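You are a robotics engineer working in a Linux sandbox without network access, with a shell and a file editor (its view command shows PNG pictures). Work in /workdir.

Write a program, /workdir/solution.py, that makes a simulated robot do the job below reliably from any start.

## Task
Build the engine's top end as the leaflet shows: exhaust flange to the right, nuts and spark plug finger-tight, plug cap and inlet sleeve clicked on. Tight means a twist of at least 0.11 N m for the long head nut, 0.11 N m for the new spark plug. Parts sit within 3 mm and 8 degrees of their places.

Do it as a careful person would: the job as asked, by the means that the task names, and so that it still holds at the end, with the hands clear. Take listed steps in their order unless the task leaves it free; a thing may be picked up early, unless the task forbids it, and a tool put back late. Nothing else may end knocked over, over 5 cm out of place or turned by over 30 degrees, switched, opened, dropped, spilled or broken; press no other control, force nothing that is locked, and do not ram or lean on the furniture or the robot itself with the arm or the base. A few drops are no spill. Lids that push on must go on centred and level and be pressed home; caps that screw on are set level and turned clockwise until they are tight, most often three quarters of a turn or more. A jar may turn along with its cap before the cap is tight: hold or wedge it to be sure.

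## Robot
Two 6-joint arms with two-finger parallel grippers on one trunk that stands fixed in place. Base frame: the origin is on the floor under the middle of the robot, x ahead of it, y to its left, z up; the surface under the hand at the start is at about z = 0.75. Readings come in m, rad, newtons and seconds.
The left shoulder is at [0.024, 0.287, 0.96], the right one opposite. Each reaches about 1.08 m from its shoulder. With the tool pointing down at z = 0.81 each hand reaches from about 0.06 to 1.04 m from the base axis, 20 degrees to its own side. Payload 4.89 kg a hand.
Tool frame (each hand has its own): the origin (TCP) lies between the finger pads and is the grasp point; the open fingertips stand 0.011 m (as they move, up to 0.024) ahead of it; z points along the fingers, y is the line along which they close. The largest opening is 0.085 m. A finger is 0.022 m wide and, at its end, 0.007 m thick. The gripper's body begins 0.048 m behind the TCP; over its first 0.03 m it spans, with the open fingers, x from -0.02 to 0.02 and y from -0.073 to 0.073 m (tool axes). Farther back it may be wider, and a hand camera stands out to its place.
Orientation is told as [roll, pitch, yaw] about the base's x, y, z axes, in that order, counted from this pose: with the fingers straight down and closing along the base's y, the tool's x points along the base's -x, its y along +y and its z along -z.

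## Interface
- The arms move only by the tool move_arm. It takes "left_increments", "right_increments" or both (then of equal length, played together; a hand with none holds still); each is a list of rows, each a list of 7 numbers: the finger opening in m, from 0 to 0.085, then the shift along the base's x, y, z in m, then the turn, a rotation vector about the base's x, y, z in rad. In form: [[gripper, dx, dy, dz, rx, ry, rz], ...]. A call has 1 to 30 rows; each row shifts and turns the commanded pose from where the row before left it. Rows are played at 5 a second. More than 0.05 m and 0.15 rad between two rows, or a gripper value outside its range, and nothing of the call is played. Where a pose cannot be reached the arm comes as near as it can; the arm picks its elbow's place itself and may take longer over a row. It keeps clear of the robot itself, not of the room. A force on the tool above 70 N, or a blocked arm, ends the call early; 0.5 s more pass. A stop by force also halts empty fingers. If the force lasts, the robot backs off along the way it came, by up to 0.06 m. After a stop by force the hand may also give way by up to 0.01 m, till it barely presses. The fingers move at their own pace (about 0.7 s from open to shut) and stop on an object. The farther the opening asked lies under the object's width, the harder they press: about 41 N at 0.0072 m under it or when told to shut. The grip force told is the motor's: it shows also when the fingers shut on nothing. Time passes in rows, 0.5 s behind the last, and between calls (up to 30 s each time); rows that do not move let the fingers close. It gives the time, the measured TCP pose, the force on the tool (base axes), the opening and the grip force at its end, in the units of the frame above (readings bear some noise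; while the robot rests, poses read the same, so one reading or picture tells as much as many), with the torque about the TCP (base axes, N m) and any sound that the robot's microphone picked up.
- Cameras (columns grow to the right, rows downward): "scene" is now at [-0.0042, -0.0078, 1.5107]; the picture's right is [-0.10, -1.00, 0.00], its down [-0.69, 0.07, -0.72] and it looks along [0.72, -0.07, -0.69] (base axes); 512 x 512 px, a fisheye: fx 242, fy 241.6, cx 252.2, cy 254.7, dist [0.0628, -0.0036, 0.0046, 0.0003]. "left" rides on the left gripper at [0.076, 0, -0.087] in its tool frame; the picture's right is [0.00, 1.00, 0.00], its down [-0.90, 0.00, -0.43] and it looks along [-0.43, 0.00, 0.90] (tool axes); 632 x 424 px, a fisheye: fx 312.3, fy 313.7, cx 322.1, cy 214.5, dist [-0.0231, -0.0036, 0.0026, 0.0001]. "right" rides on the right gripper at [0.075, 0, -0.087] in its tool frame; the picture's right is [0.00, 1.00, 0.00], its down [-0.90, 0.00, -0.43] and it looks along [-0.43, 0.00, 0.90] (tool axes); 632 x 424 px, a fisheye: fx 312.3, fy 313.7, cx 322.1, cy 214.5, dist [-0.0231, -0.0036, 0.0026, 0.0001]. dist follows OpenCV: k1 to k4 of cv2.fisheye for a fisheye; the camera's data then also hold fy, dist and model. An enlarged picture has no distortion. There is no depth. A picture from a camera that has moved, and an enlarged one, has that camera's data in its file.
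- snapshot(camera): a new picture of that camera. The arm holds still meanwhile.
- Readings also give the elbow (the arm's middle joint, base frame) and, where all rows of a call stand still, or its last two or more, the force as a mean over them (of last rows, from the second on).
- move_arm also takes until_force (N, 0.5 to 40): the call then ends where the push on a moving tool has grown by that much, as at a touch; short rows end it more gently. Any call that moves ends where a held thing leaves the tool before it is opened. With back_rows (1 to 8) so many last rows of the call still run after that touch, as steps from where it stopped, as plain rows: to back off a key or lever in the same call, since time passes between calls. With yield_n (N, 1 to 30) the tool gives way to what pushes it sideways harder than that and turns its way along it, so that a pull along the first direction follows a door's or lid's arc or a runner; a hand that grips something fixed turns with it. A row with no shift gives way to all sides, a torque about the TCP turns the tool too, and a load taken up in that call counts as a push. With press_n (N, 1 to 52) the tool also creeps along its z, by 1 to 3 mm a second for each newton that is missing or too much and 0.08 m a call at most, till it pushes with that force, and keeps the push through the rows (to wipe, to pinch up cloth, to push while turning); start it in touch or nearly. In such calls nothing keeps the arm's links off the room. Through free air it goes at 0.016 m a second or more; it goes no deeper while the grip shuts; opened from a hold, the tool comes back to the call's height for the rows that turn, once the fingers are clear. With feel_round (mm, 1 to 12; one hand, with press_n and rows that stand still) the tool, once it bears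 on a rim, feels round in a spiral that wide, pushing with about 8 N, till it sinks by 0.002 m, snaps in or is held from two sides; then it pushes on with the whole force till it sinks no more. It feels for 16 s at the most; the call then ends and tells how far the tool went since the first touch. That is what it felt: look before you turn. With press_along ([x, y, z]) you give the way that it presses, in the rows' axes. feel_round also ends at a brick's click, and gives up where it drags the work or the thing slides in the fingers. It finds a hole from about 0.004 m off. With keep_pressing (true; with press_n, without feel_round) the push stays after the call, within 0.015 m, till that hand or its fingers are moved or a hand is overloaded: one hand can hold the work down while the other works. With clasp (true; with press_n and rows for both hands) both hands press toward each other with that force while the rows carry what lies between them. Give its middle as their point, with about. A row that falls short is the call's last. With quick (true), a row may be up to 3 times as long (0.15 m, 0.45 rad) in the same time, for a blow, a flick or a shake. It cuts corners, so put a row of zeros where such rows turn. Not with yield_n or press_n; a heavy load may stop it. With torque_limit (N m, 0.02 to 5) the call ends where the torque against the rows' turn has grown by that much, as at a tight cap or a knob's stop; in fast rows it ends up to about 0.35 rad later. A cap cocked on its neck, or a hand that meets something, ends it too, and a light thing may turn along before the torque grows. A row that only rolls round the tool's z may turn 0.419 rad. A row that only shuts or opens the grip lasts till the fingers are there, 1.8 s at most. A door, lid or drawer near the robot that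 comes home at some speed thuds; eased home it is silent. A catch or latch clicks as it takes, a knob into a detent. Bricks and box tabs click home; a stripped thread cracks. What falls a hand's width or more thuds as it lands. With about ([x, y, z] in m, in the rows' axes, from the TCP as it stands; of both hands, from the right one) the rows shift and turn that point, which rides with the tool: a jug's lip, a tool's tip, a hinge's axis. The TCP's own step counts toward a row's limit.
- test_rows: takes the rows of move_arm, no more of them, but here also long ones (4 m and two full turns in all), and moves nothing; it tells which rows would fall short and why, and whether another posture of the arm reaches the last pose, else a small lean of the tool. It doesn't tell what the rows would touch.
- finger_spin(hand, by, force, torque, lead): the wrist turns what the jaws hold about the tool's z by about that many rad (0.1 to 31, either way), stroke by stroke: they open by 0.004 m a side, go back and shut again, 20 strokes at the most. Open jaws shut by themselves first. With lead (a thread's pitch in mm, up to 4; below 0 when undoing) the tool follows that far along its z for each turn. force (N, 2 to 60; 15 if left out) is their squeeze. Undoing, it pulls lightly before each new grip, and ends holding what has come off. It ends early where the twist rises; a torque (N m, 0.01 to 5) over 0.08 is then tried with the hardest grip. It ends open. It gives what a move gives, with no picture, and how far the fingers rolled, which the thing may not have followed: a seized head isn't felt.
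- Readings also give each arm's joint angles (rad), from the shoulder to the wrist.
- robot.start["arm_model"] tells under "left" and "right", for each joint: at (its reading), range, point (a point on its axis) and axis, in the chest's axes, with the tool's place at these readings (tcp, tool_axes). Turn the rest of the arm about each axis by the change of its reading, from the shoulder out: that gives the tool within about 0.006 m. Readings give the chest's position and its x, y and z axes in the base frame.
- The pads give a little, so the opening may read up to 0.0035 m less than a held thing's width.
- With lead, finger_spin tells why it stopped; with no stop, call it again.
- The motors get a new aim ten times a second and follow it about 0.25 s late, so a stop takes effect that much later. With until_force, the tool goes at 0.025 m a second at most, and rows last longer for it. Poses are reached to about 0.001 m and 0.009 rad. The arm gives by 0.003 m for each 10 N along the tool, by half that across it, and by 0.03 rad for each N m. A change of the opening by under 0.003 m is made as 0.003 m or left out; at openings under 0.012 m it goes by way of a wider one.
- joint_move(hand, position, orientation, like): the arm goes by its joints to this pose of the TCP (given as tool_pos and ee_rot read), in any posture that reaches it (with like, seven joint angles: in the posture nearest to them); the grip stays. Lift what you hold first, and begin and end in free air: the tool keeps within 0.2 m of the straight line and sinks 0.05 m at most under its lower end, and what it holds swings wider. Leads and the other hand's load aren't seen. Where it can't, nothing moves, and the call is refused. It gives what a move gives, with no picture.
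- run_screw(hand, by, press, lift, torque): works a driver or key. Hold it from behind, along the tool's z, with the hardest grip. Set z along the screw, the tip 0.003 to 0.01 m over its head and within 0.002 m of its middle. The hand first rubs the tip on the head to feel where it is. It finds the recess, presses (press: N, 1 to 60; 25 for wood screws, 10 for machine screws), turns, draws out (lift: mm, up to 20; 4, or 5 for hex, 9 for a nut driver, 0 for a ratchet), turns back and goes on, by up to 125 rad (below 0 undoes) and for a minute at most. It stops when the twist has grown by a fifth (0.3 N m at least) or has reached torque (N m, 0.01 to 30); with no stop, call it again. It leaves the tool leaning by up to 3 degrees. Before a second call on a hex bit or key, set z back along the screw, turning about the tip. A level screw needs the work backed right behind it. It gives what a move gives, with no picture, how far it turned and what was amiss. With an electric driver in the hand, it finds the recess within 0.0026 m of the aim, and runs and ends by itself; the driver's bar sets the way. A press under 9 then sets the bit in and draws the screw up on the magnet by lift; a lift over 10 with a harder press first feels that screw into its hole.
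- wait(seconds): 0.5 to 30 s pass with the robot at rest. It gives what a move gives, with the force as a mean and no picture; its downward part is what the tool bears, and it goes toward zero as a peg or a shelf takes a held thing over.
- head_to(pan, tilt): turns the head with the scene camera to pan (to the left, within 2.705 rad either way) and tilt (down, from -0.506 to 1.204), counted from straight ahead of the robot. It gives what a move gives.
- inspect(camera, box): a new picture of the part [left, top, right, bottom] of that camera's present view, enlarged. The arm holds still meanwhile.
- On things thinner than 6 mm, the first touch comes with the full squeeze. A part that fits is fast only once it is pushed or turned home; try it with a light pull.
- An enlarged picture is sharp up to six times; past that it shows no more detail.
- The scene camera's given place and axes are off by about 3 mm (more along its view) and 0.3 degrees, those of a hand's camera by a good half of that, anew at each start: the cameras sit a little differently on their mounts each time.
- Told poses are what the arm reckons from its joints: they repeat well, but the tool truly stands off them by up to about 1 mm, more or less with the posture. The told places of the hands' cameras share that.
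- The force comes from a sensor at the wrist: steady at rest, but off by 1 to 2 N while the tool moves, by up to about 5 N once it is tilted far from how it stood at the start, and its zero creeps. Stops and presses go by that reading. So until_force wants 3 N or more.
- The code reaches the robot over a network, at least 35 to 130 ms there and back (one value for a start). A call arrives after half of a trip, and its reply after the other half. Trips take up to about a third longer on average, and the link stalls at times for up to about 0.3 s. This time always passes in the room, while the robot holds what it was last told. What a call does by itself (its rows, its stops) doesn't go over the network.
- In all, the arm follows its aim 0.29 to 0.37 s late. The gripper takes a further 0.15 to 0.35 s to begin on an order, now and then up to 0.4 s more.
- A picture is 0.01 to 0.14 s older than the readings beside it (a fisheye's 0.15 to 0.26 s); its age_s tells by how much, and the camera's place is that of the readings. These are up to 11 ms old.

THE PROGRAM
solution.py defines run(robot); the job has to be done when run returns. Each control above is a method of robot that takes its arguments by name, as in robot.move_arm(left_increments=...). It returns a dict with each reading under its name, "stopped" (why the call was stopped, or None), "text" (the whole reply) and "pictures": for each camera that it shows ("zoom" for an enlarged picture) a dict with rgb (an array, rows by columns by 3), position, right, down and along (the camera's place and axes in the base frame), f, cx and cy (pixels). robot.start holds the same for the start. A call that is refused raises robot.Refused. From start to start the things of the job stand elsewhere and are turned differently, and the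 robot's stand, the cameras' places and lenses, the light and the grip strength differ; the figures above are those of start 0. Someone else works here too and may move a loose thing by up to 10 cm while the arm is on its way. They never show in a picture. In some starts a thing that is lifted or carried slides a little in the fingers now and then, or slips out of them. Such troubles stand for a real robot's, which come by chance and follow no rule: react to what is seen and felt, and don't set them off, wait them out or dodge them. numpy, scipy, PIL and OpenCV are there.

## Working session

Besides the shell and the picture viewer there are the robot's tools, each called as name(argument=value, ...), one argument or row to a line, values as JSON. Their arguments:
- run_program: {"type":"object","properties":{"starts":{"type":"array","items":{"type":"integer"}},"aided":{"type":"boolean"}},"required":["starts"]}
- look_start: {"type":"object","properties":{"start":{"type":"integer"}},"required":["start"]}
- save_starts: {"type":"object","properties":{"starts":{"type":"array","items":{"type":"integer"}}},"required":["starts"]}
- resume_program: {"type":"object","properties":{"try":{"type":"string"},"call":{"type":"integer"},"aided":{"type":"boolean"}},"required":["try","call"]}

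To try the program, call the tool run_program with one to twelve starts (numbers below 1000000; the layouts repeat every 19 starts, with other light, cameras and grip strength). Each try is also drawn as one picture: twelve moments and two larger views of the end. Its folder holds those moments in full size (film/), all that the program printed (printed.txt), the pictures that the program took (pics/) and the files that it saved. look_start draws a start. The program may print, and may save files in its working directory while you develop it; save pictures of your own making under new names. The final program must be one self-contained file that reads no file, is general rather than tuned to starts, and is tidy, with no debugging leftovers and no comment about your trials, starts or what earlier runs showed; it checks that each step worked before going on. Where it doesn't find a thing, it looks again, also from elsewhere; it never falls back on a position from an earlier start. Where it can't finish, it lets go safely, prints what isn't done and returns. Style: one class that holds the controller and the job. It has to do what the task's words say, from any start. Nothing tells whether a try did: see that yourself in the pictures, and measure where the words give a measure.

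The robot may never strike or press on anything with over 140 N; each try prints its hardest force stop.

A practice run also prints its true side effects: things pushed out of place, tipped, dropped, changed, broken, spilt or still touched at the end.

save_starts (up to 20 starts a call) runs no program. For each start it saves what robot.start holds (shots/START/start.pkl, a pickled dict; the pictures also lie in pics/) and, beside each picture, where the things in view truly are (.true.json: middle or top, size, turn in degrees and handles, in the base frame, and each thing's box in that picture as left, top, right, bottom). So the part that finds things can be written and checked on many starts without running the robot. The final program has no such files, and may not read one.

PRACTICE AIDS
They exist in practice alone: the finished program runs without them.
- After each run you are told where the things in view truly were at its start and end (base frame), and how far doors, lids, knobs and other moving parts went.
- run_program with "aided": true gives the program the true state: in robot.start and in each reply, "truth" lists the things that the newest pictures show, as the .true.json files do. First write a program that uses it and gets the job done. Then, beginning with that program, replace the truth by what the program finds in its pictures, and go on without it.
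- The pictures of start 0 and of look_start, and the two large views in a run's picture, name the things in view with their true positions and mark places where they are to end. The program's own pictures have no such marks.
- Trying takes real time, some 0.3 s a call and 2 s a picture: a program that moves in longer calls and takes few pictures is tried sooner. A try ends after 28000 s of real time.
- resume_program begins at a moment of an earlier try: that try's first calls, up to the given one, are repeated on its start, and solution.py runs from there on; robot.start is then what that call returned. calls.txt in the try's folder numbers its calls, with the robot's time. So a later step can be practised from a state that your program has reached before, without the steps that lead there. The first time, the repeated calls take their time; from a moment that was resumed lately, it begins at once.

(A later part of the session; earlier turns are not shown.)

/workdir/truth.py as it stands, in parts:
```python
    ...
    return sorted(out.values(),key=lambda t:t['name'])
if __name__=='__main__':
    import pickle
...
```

View /tmp/m.png

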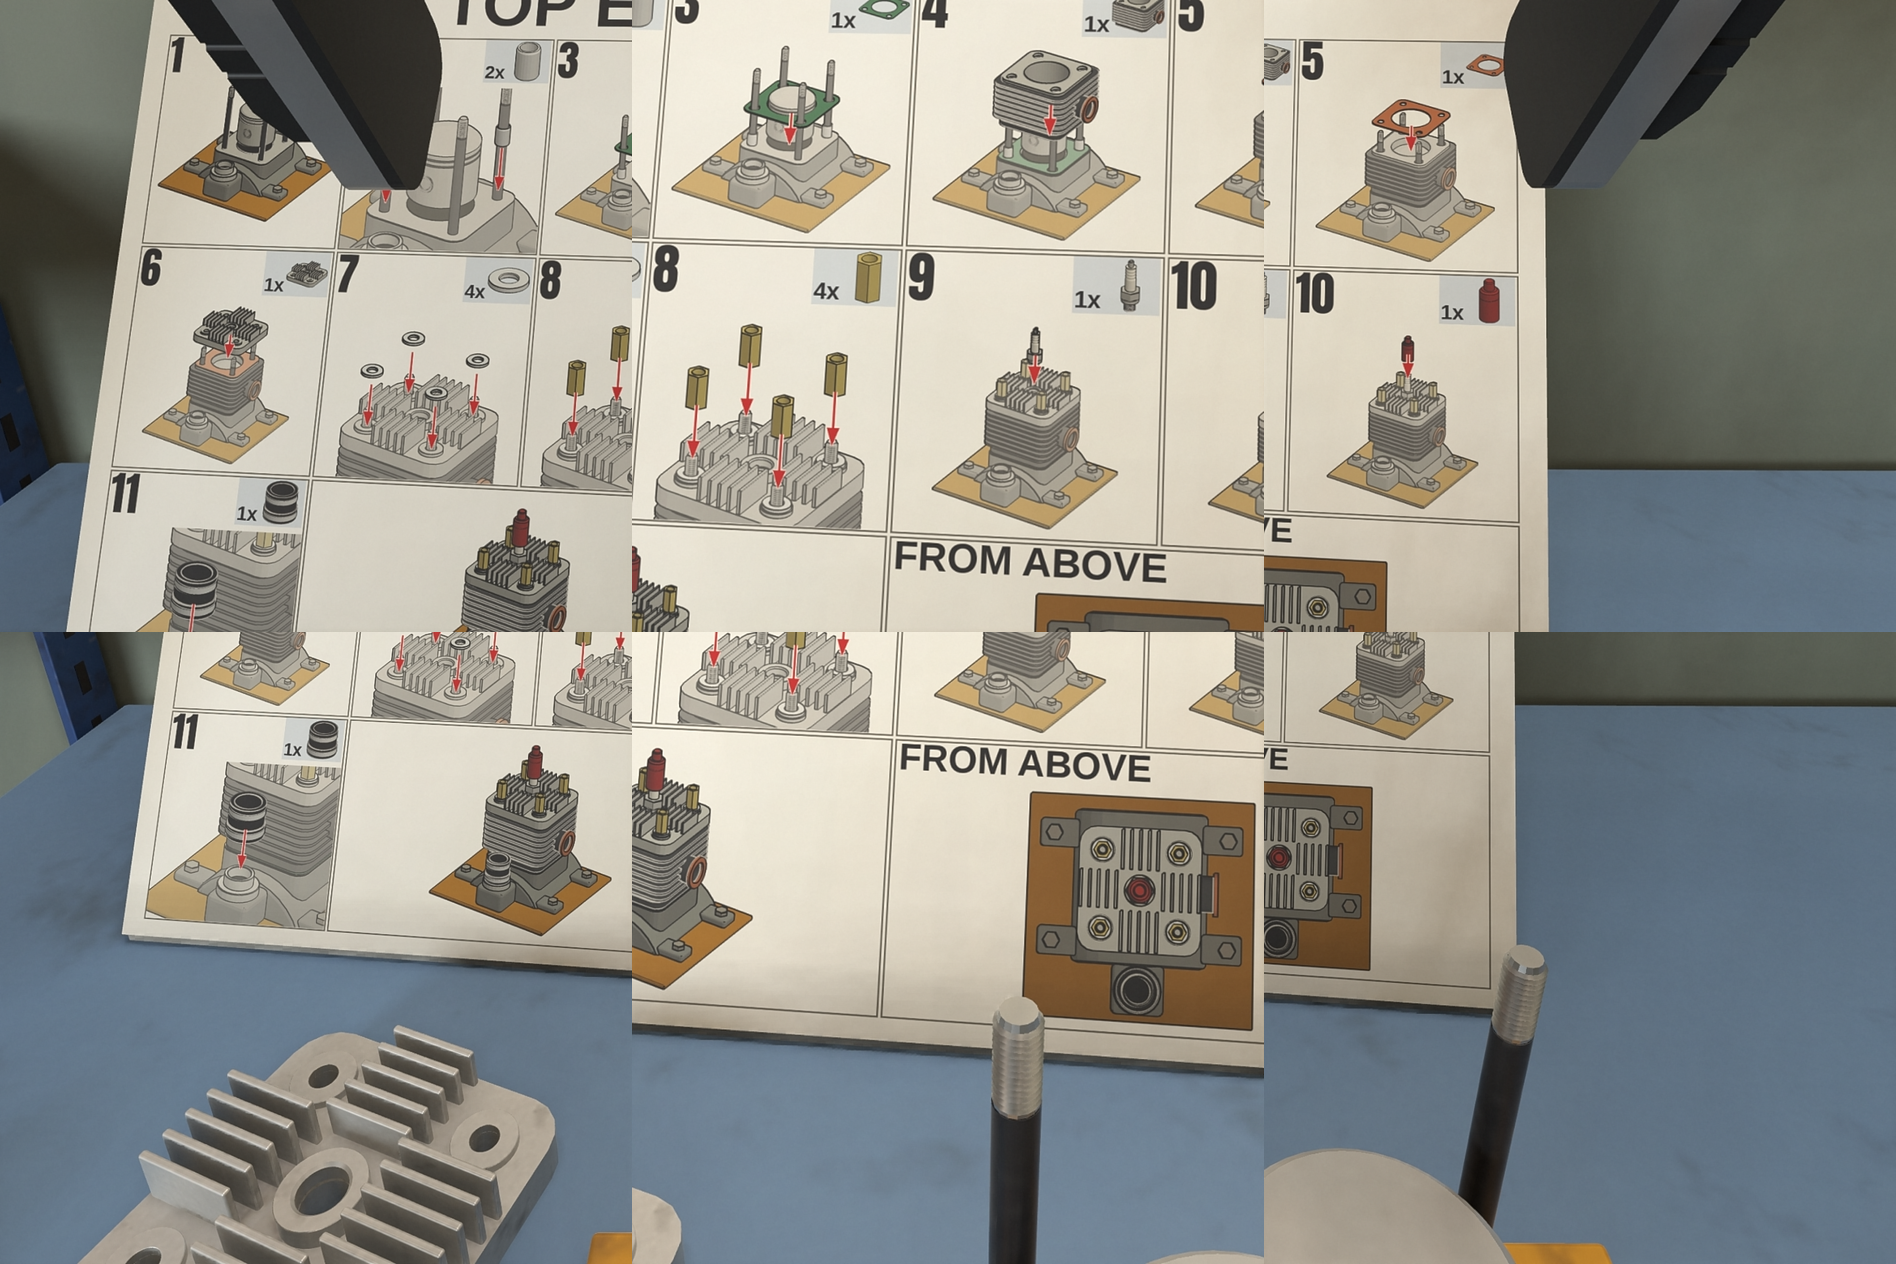

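```bash
mkdir -p /workdir/dev && cd /workdir && cat > dev/xlib.py <<'E'
import numpy as np, cv2, pickle, os
from scipy.spatial.transform import Rotation as Rot
R0=np.diag([-1.,1.,-1.])
def ori(yaw=0,pitch=0,roll=0):
    return Rot.from_euler('z',yaw).as_matrix()@Rot.from_euler('y',pitch).as_matrix()@Rot.from_euler('x',roll).as_matrix()@R0
def project(pic,P):
    P=np.atleast_2d(P)-pic['position']
    c=np.stack([P@pic['right'],P@pic['down'],P@pic['along']],1)
    if pic.get('model')=='fisheye':
        r=np.hypot(c[:,0],c[:,1]); th=np.arctan2(r,c[:,2]); k=pic['dist']
        td=th*(1+k[0]*th**2+k[1]*th**4+k[2]*th**6+k[3]*th**8)
        s=td/np.maximum(r,1e-12)
        return np.stack([pic['cx']+pic['f']*c[:,0]*s,pic['cy']+pic['fy']*c[:,1]*s],1)
    return np.stack([pic['cx']+pic['f']*c[:,0]/c[:,2],pic['cy']+pic['f']*c[:,1]/c[:,2]],1)
def ray(pic,uv):
    uv=np.atleast_2d(uv).astype(float)
    x=(uv[:,0]-pic['cx'])/pic['f']; y=(uv[:,1]-pic['cy'])/pic.get('fy',pic['f'])
    if pic.get('model')=='fisheye':
        td=np.hypot(x,y); th=td.copy(); k=pic['dist']
        for _ in range(8): th=td/(1+k[0]*th**2+k[1]*th**4+k[2]*th**6+k[3]*th**8)
        s=np.sin(th)/np.maximum(td,1e-12); c=np.stack([x*s,y*s,np.cos(th)],1)
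    else: c=np.stack([x,y,np.ones_like(x)],1)
    c/=np.linalg.norm(c,axis=1,keepdims=True)
    return c@np.stack([pic['right'],pic['down'],pic['along']])
def onplane(pic,uv,z):
    d=ray(pic,uv); return pic['position']+d*((z-pic['position'][2])/d[:,2:3])
class X:
    def __init__(s,robot):
        s.robot=robot; s.r=robot.start; s.g={'left':0.085,'right':0.085}
        s.cam={}
        for h in ('left','right'):
            pic=robot.start['pictures'].get(h)
            if pic is None: pic=robot.snapshot(camera=h)['pictures'][h]
            p,R=s.pose(h)
            s.cam[h]=(R.T@(pic['position']-p),R.T@np.stack([pic['right'],pic['down'],pic['along']],1),{k:pic[k] for k in ('f','fy','cx','cy','dist','model')})
    def pose(s,h):
        r=s.r
        return np.array(r[h+'_tool_pos']), Rot.from_euler('xyz',r[h+'_ee_rot']).as_matrix()@R0
    def move(s,h,p=None,R=None,g=None,step=0.04,rest=1,**kw):
        p0,Ra=s.pose(h)
        if p is None: p=p0
        if R is None: R=Ra
        if g is not None: s.g[h]=g
        d=np.array(p)-p0; rv=Rot.from_matrix(R@Ra.T).as_rotvec()
        n=int(max(1,np.ceil(np.linalg.norm(d)/step),np.ceil(np.linalg.norm(rv)/0.12)))
        rows=[[s.g[h],*(d/n),*(rv/n)] for _ in range(n)]+[[s.g[h],0,0,0,0,0,0]]*rest
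        for i in range(0,len(rows),30):
            s.r=s.robot.move_arm(**{h+'_increments':rows[i:i+30]},**kw)
        if s.r['stopped']: print('STOP',s.r['stopped'])
        return s.r
    def view(s,h):
        p,R=s.pose(h); t,C,k=s.cam[h]; A=R@C
        return dict(k,position=p+R@t,right=A[:,0],down=A[:,1],along=A[:,2])
    def save(s,name,pic,h=None):
        cv2.imwrite(name+'.png',pic['rgb'][:,:,::-1]); pic=dict(pic)
        if h in ('left','right'): pic['tool']=s.pose(h)
        pickle.dump(pic,open(name+'.pkl','wb'))
    def snap(s,h,name):
        pic=s.robot.snapshot(camera=h)['pictures'][h]; s.save(name,pic,h); return pic
    def zoom(s,h,P,half,name):
        u,v=project(s.view(h),P)[0]
        box=[int(max(0,u-half)),int(max(0,v-half)),int(min(632,u+half)),int(min(424,v+half))]
        r=s.robot.inspect(camera=h,box=box); pic=r['pictures']['zoom']; s.save(name,pic,h); return pic
    def aim(s,h,P,R,dist,ang=0.0):
        t,C,k=s.cam[h]
        d=R@C@np.array([0,np.sin(ang),np.cos(ang)])
        return s.move(h,np.array(P)-d*dist-R@t,R)
E
cat > solution.py <<'E'
import sys; sys.path.insert(0,'/workdir/dev')
from xlib import *
def run(robot):
    x=X(robot)
    print(os.getcwd())
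    x.move('left',[0.5,0.40,1.15])
    x.move('right',[0.80,0.03,1.10],ori(0,-0.75))
    x.snap('right','l0')
    for i,P in enumerate([[1.0,0.10,0.98],[1.0,0.03,0.98]]):
        x.zoom('right',P,60,f'leaf{i}')
    x.move('right',[0.75,-0.08,1.02],ori())
    E=np.array([0.77,-0.065,0.80])
    # engine from above and from the sides
    x.move('right',[0.80,-0.065,0.99],ori()); x.snap('right','e0'); x.zoom('right',E,130,'e0z')
    x.move('right',[0.66,-0.065,0.93],ori(0,-0.5)); x.snap('right','e1'); x.zoom('right',E+[0,0,0.03],130,'e1z')
    x.move('right',[0.66,-0.2,0.98],ori(1.0,-0.3))
    x.move('right',[0.77,-0.18,0.90],ori(1.57,-0.7)); x.snap('right','e2'); x.zoom('right',E+[0,0,0.03],130,'e2z')
    x.move('right',[0.75,-0.25,0.95],ori(0,0))
    for n,P,half in [('wash',[0.697,-0.218,0.763],70),('nut',[0.646,-0.271,0.756],53),('dowel',[0.664,-0.312,0.758],53),('plug',[0.683,-0.541,0.76],90),('cap',[0.788,-0.367,0.76],70),('block',[0.66,-0.41,0.76],70),('sleeve',[0.86,-0.43,0.766],100)]:
        x.aim('right',P,ori(),0.17); x.zoom('right',P,half,n)
    x.move('right',[0.6,-0.4,1.05],ori())
    for n,P,half,d in [('gg',[0.805,0.265,0.763],110,0.2),('cg',[0.682,0.265,0.763],110,0.2),('barrel',[0.687,0.119,0.8],120,0.22),('head',[0.855,0.105,0.765],110,0.24)]:
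        x.aim('left',P,ori(),d,-0.3); x.zoom('left',P,half,n)
E
```

```text
(no output)
```

run_program(
  starts=[0],
)

```text
start 0: the program ran to its end; ended at 49 s after 40 calls; force stops 0; side effects: pressed on rack with the arm or base; picture: runs/003_start0/film.png
truly, at the start (base frame, m): green foot gasket middle [0.805, 0.265, 0.763], turned -90.0 degrees; cylinder barrel middle [0.687, 0.119, 0.785], turned -142.0 degrees; copper head gasket middle [0.682, 0.265, 0.763], turned -90.0 degrees; cylinder head middle [0.855, 0.105, 0.765], turned 160.0 degrees; hollow dowel middle [0.664, -0.312, 0.758], turned -89.0 degrees; hollow dowel middle [0.685, -0.345, 0.758], turned 71.0 degrees; head washer middle [0.743, -0.218, 0.763], turned -90.0 degrees; head washer middle [0.651, -0.218, 0.763], turned -90.0 degrees; head washer middle [0.697, -0.218, 0.763], turned -90.0 degrees; head washer middle [0.789, -0.218, 0.763], turned -90.0 degrees; long head nut middle [0.622, -0.158, 0.756], turned 84.0 degrees; long head nut middle [0.646, -0.271, 0.756], turned 130.0 degrees; long head nut middle [0.85, -0.34, 0.756], turned 0.0 degrees; long head nut middle [0.819, -0.275, 0.756], turned 53.0 degrees; new spark plug middle [0.683, -0.541, 0.76], turned -117.0 degrees; red plug cap middle [0.788, -0.367, 0.76], turned -49.0 degrees
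truly, at the end (base frame, m): green foot gasket middle [0.805, 0.265, 0.763], turned -90.0 degrees; cylinder barrel middle [0.687, 0.119, 0.785], turned -142.0 degrees; copper head gasket middle [0.682, 0.265, 0.763], turned -90.0 degrees; cylinder head middle [0.855, 0.105, 0.765], turned 160.0 degrees; hollow dowel middle [0.664, -0.312, 0.758], turned -89.0 degrees; hollow dowel middle [0.685, -0.345, 0.758], turned 71.0 degrees; head washer middle [0.743, -0.218, 0.763], turned -90.0 degrees; head washer middle [0.651, -0.218, 0.763], turned -90.0 degrees; head washer middle [0.697, -0.218, 0.763], turned -90.0 degrees; head washer middle [0.789, -0.218, 0.763], turned -90.0 degrees; long head nut middle [0.622, -0.158, 0.756], turned 84.0 degrees; long head nut middle [0.646, -0.271, 0.756], turned 130.0 degrees; long head nut middle [0.85, -0.34, 0.756], turned 0.0 degrees; long head nut middle [0.819, -0.275, 0.756], turned 53.0 degrees; new spark plug middle [0.683, -0.541, 0.76], turned -117.0 degrees; red plug cap middle [0.788, -0.367, 0.76], turned -49.0 degrees
/workdir/runs/003_start0
STOP stopped in row 12 (left hand): the arm was blocked (forearm on something outside); the commanded pose is now the measured one
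```

```bash
cd /workdir && cat > dev/mont.py <<'E'
import sys,cv2,numpy as np
def mont(files,cols=3,size=632,out='/tmp/m.png',flip=False):
    ims=[]
    for f in files:
        im=cv2.imread(f) if isinstance(f,str) else f
        if im is None: continue
        if flip: im=im[::-1,::-1]
        s=size/max(im.shape[:2]); im=cv2.resize(im,None,fx=s,fy=s,interpolation=cv2.INTER_AREA)
        c=np.zeros((size,size,3),np.uint8); c[:im.shape[0],:im.shape[1]]=im[:size,:size]
        if isinstance(f,str): cv2.putText(c,f.split('/')[-1][:-4],(4,16),0,0.55,(0,255,255),2)
        ims.append(c)
    while len(ims)%cols: ims.append(ims[0]*0)
    cv2.imwrite(out,np.vstack([np.hstack(ims[i:i+cols]) for i in range(0,len(ims),cols)]))
if __name__=='__main__':
    mont(sys.argv[3:],int(sys.argv[1]),int(sys.argv[2]))
E
cd runs/003_start0; cat calls.txt | tail -12; python3 ../../dev/mont.py 3 632 leaf0.png leaf1.png e0z.png e1z.png e2z.png e0.png
```

```text
29 33.0 s inspect
30 35.4 s move_arm
31 35.6 s inspect
32 38.4 s move_arm
33 43.2 s move_arm
34 43.3 s inspect
35 44.7 s move_arm
36 44.8 s inspect
37 46.6 s move_arm
38 46.7 s inspect
39 48.8 s move_arm
40 48.8 s inspect
```

View /tmp/m.png

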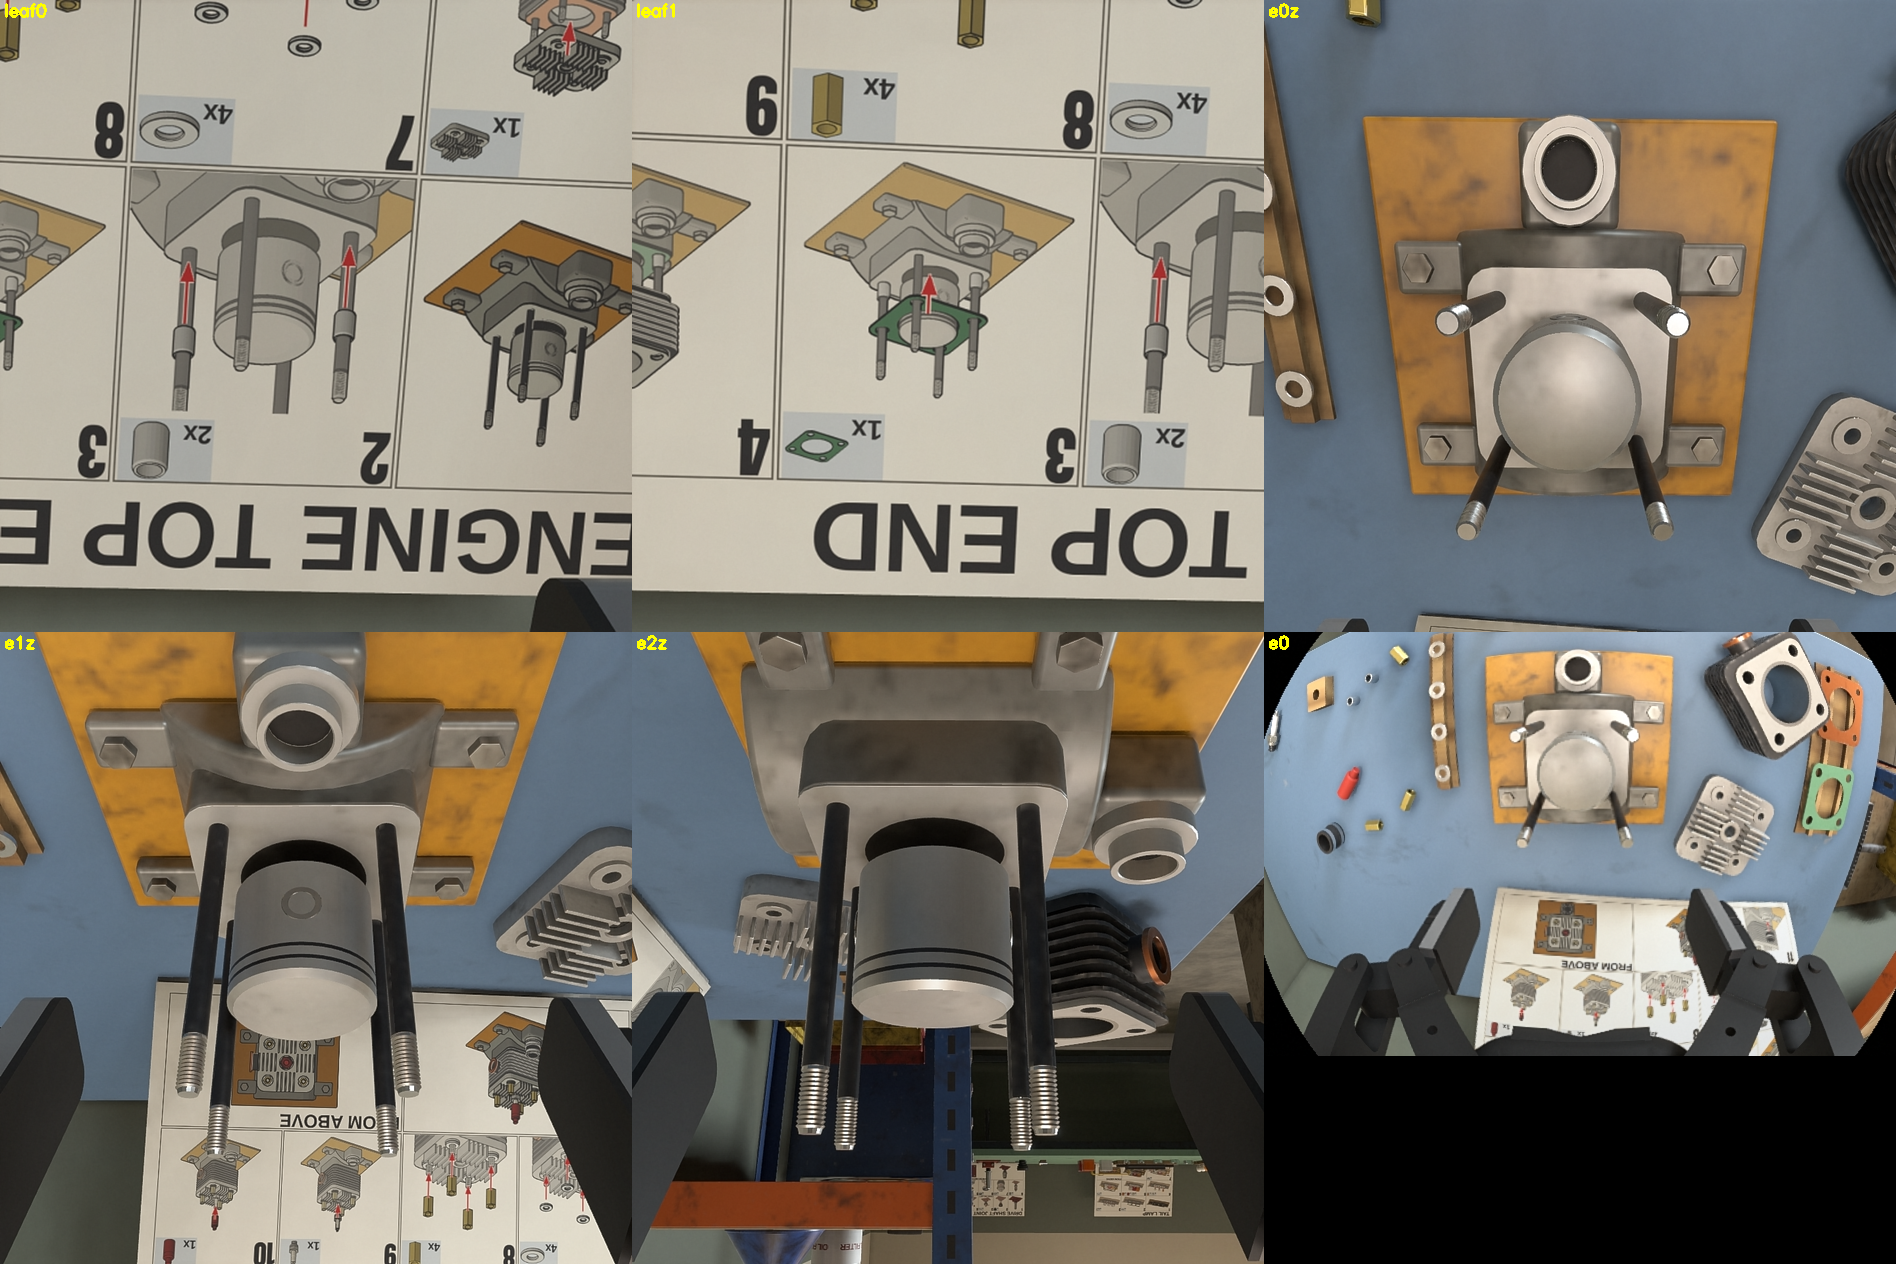

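View /workdir/runs/003_start0/film.png

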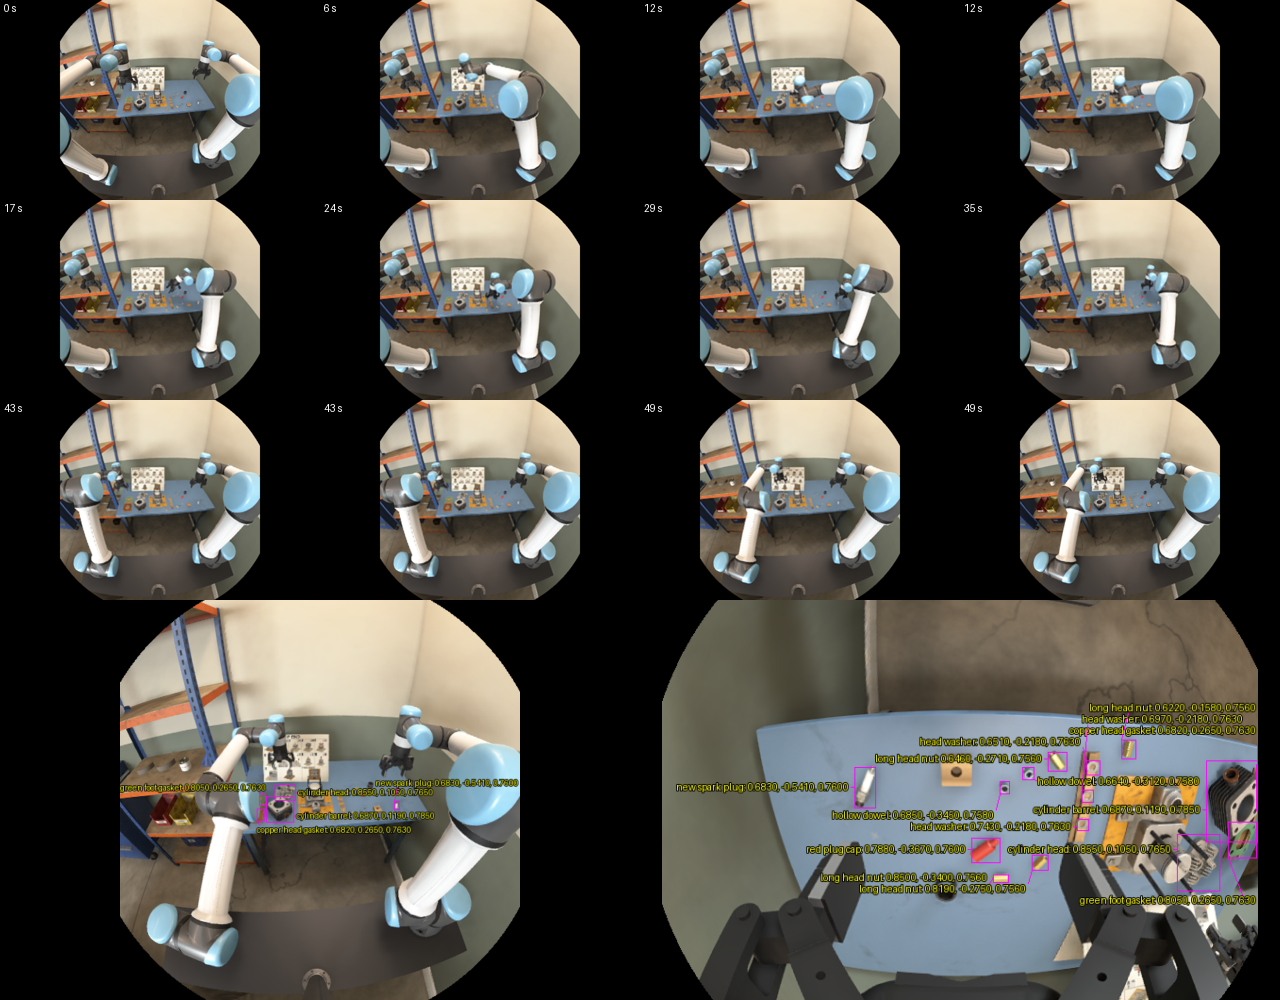

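```bash
cd /workdir/runs/003_start0; python3 ../../dev/mont.py 4 480 wash.png nut.png dowel.png plug.png cap.png block.png sleeve.png gg.png cg.png barrel.png head.png
```

```text
(no output)
```

View /tmp/m.png

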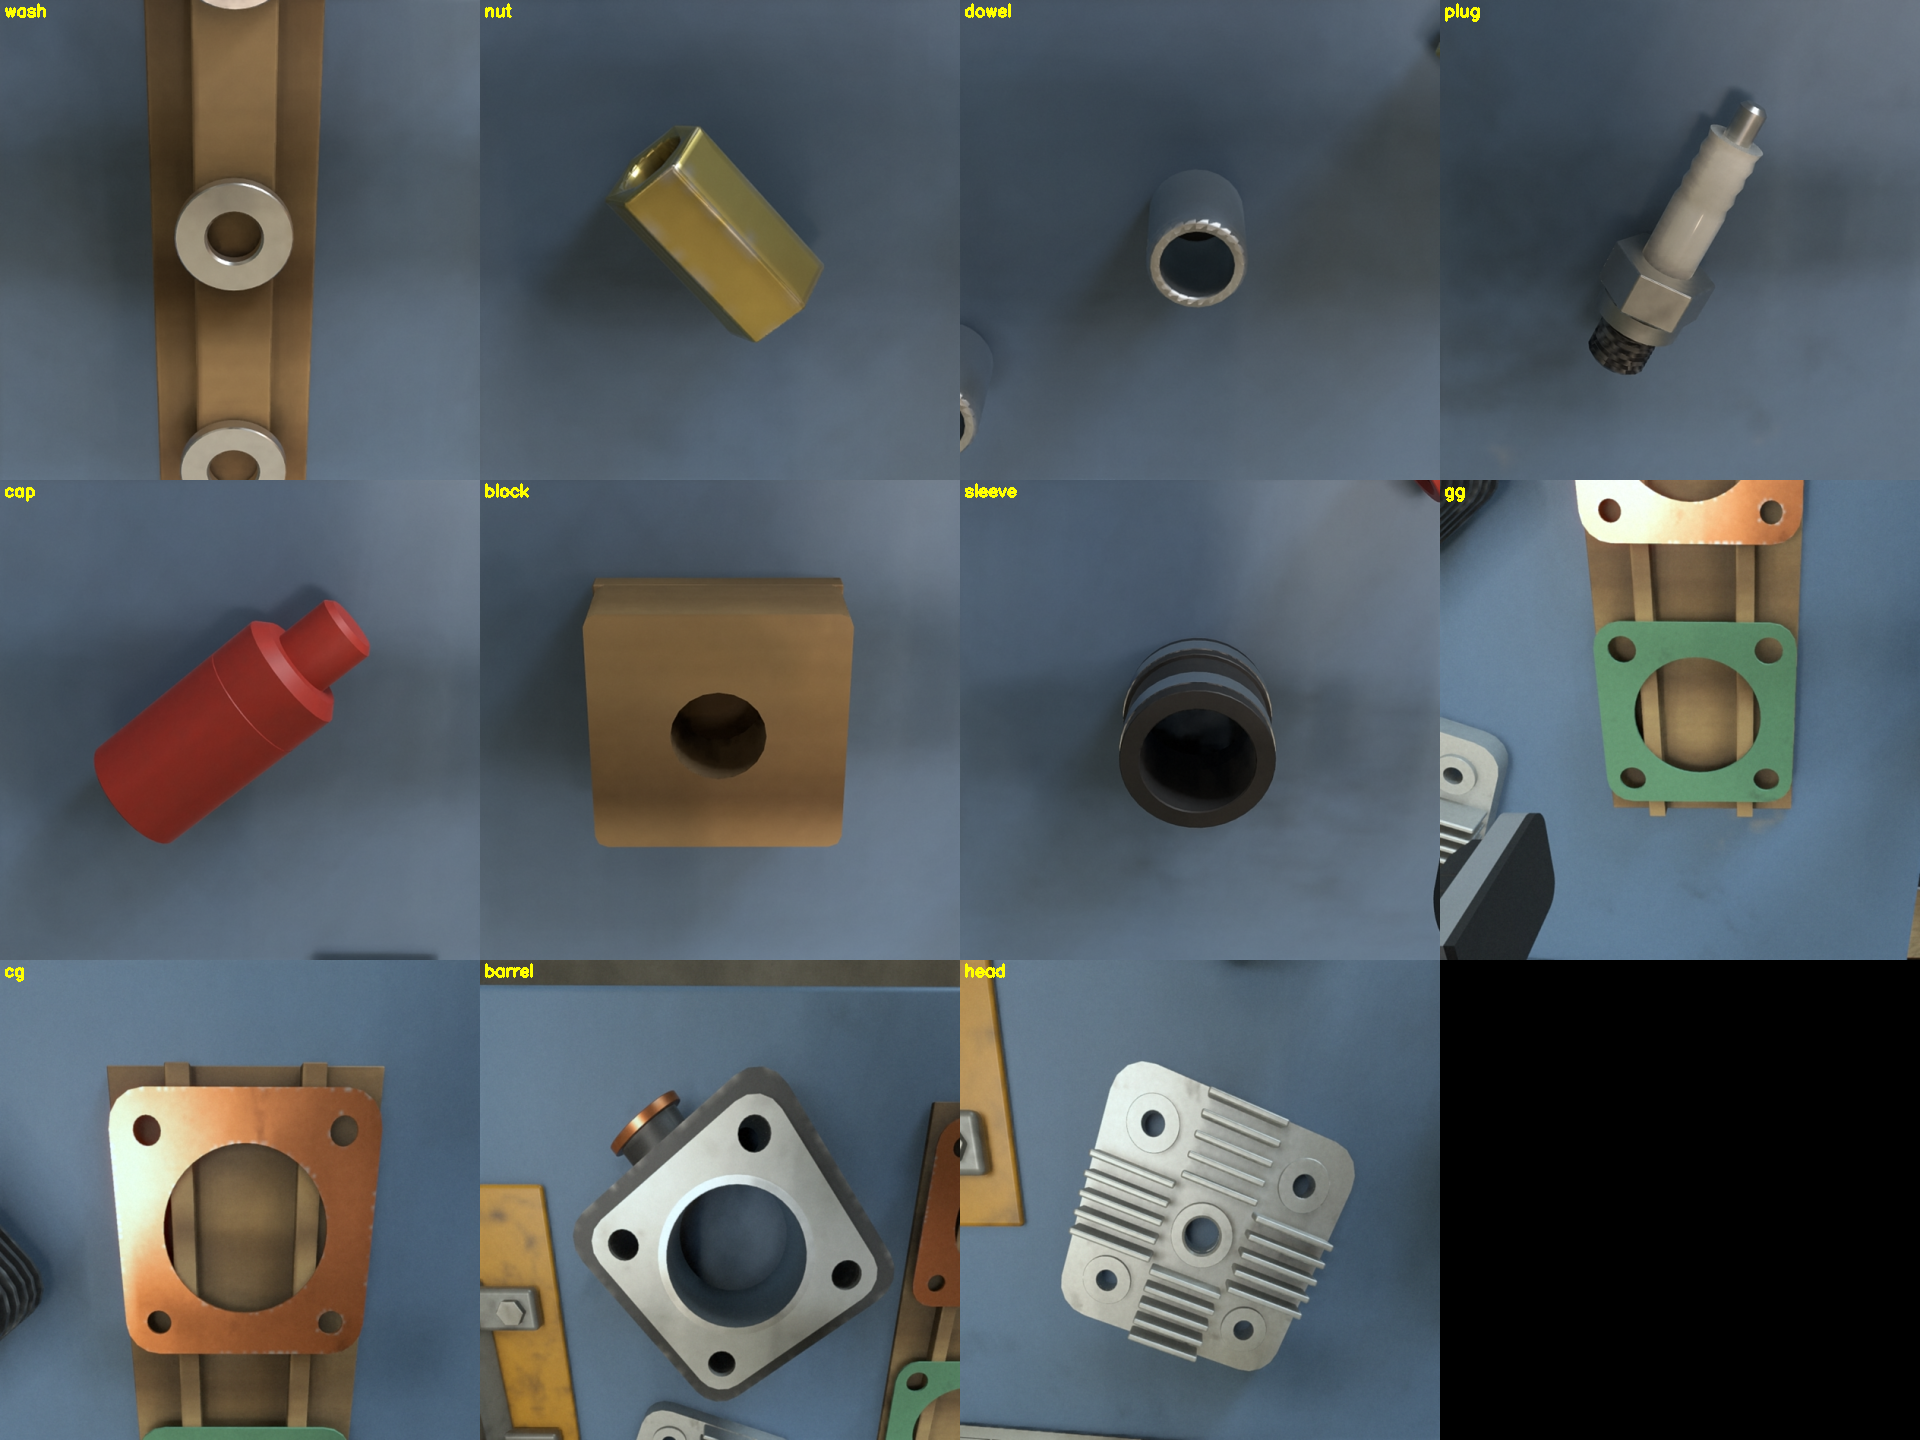

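```bash
cd /workdir && cat > dev/meas.py <<'E'
import sys; sys.path.insert(0,'/workdir/dev')
from xlib import *
np.set_printoptions(precision=4,suppress=True,linewidth=150)
def load(f): return pickle.load(open(f if f.endswith('.pkl') else f+'.pkl','rb'))
def tri(obs):
    A=np.zeros((3,3));b=np.zeros(3)
    for pic,uv in obs:
        d=ray(pic,uv)[0];M=np.eye(3)-np.outer(d,d);A+=M;b+=M@pic['position']
    P=np.linalg.solve(A,b)
    return P,[round(1000*np.linalg.norm(np.cross(P-p['position'],ray(p,uv)[0])),1) for p,uv in obs]
def ortho(pic,c,half,res,z,yaw=0,grid=None):
    n=int(round(2*half/res)); a=(np.arange(n)-(n-1)/2)*res
    Y,Xx=np.meshgrid(-a,-a)
    cs,sn=np.cos(yaw),np.sin(yaw)
    P=np.stack([c[0]+cs*Xx-sn*Y,c[1]+sn*Xx+cs*Y,np.full_like(Xx,z)],-1).reshape(-1,3)
    uv=project(pic,P).reshape(n,n,2).astype(np.float32)
    im=cv2.remap(pic['rgb'],uv[...,0],uv[...,1],cv2.INTER_CUBIC)[:,:,::-1].copy()
    if grid:
        for k in range(-int(half/grid),int(half/grid)+1):
            p=int(round((n-1)/2-k*grid/res))
            o=im.copy(); cv2.line(o,(p,0),(p,n),(0,255,255),1); cv2.line(o,(0,p),(n,p),(0,255,255),1); im=cv2.addWeighted(o,0.3,im,0.7,0)
            cv2.putText(im,f'{k*grid*1000:.0f}',(p+1,n-4),0,0.35,(0,255,255),1); cv2.putText(im,f'{k*grid*1000:.0f}',(1,p-2),0,0.35,(0,255,255),1)
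    return im
E
python3 - <<'E'
import sys; sys.path.insert(0,'/workdir/dev')
from meas import *
a,b,c=[load('runs/003_start0/'+n) for n in('e0z','e1z','e2z')]
o0=np.array([1264,0]);o1=np.array([0,632]);o2=np.array([632,632])
print('NR',tri([(a,np.array([1447,323])-o0),(b,np.array([188,1093])-o1),(c,np.array([1046,1134])-o2)]))
print('NL',tri([(a,np.array([1679,324])-o0),(b,np.array([408,1092])-o1),(c,np.array([1022,1149])-o2)]))
print('FR',tri([(a,np.array([1467,531])-o0),(b,np.array([216,1150])-o1),(c,np.array([810,1134])-o2)]))
print('FL',tri([(a,np.array([1663,531])-o0),(b,np.array([388,1150])-o1),(c,np.array([845,1148])-o2)]))
print('piston',tri([(a,np.array([1567,402])-o0),(b,np.array([302,1008])-o1),(c,np.array([932,1003])-o2)]))
print('spigot',tri([(a,np.array([1569,173])-o0),(b,np.array([300,738])-o1),(c,np.array([1148,866])-o2)]))
print('NRfoot',tri([(a,np.array([1495,301])-o0),(b,np.array([218,830])-o1),(c,np.array([1028,807])-o2)]))
E
python3 -c "
import cv2,numpy as np
ims=[cv2.resize(cv2.imread(f'shots/{s}/pics/000_left.png'),None,fx=1,fy=1) for s in (0,9,13,7)]
ims2=[cv2.resize(cv2.imread(f'shots/{s}/pics/000_scene.png')[:424,:316],None,fx=1,fy=1) for s in (0,9,13,7)]
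cv2.imwrite('/tmp/m.png',np.vstack([np.hstack([ims[0],ims2[0],ims[1],ims2[1]]),np.hstack([ims[2],ims2[2],ims[3],ims2[3]])]))
"
```

```text
NR (array([ 0.7417, -0.104 ,  0.9037]), [np.float64(1.7), np.float64(0.5), np.float64(2.0)])
NL (array([ 0.7419, -0.0381,  0.9036]), [np.float64(1.9), np.float64(0.7), np.float64(2.0)])
FR (array([ 0.8071, -0.1046,  0.903 ]), [np.float64(1.3), np.float64(0.9), np.float64(2.0)])
FL (array([ 0.8074, -0.0387,  0.9028]), [np.float64(1.7), np.float64(0.8), np.float64(2.0)])
piston (array([ 0.7747, -0.0716,  0.8582]), [np.float64(2.2), np.float64(0.4), np.float64(2.0)])
spigot (array([ 0.6926, -0.0708,  0.803 ]), [np.float64(0.8), np.float64(0.9), np.float64(1.6)])
NRfoot (array([ 0.7419, -0.1047,  0.798 ]), [np.float64(1.5), np.float64(0.6), np.float64(2.0)])
```

View /tmp/m.png

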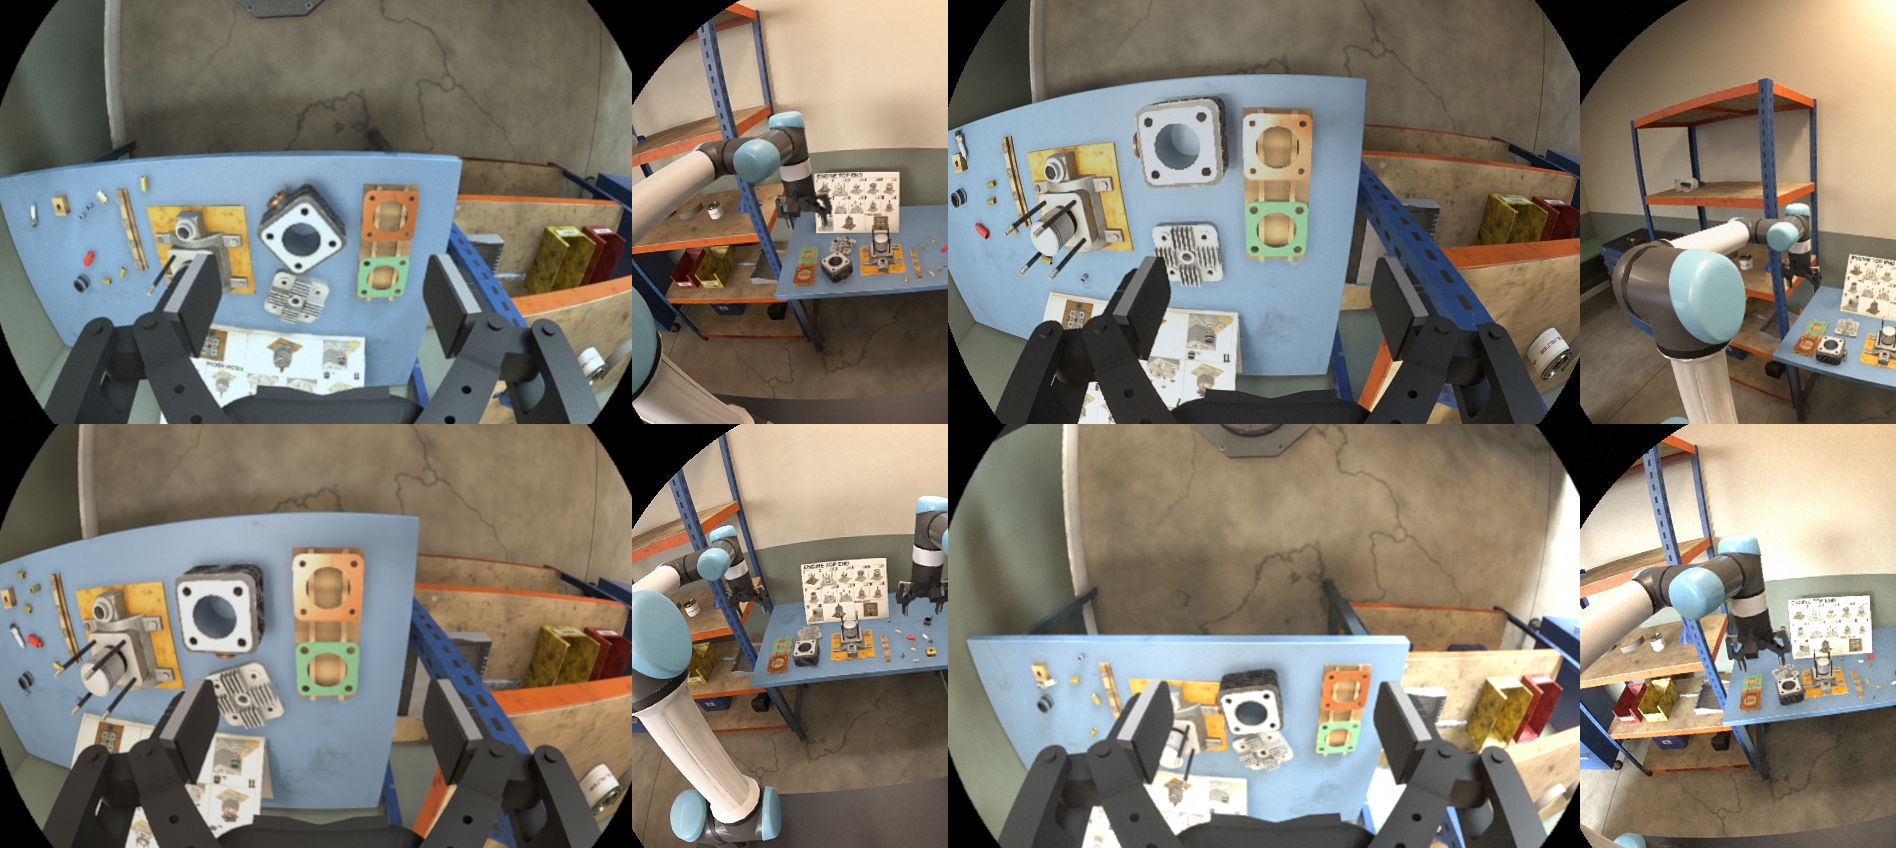

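```bash
cd /workdir && python3 - <<'E'
import sys; sys.path.insert(0,'/workdir/dev')
from meas import *
from mont import mont
d=pickle.load(open('shots/0/start.pkl','rb'))['pictures']
ims=[ortho(d[c],[0.8,-0.1],0.75,0.0016,0.75,grid=0.1) for c in ('scene','left')]
mont(ims,2,940)
E
```

```text
(no output)
```

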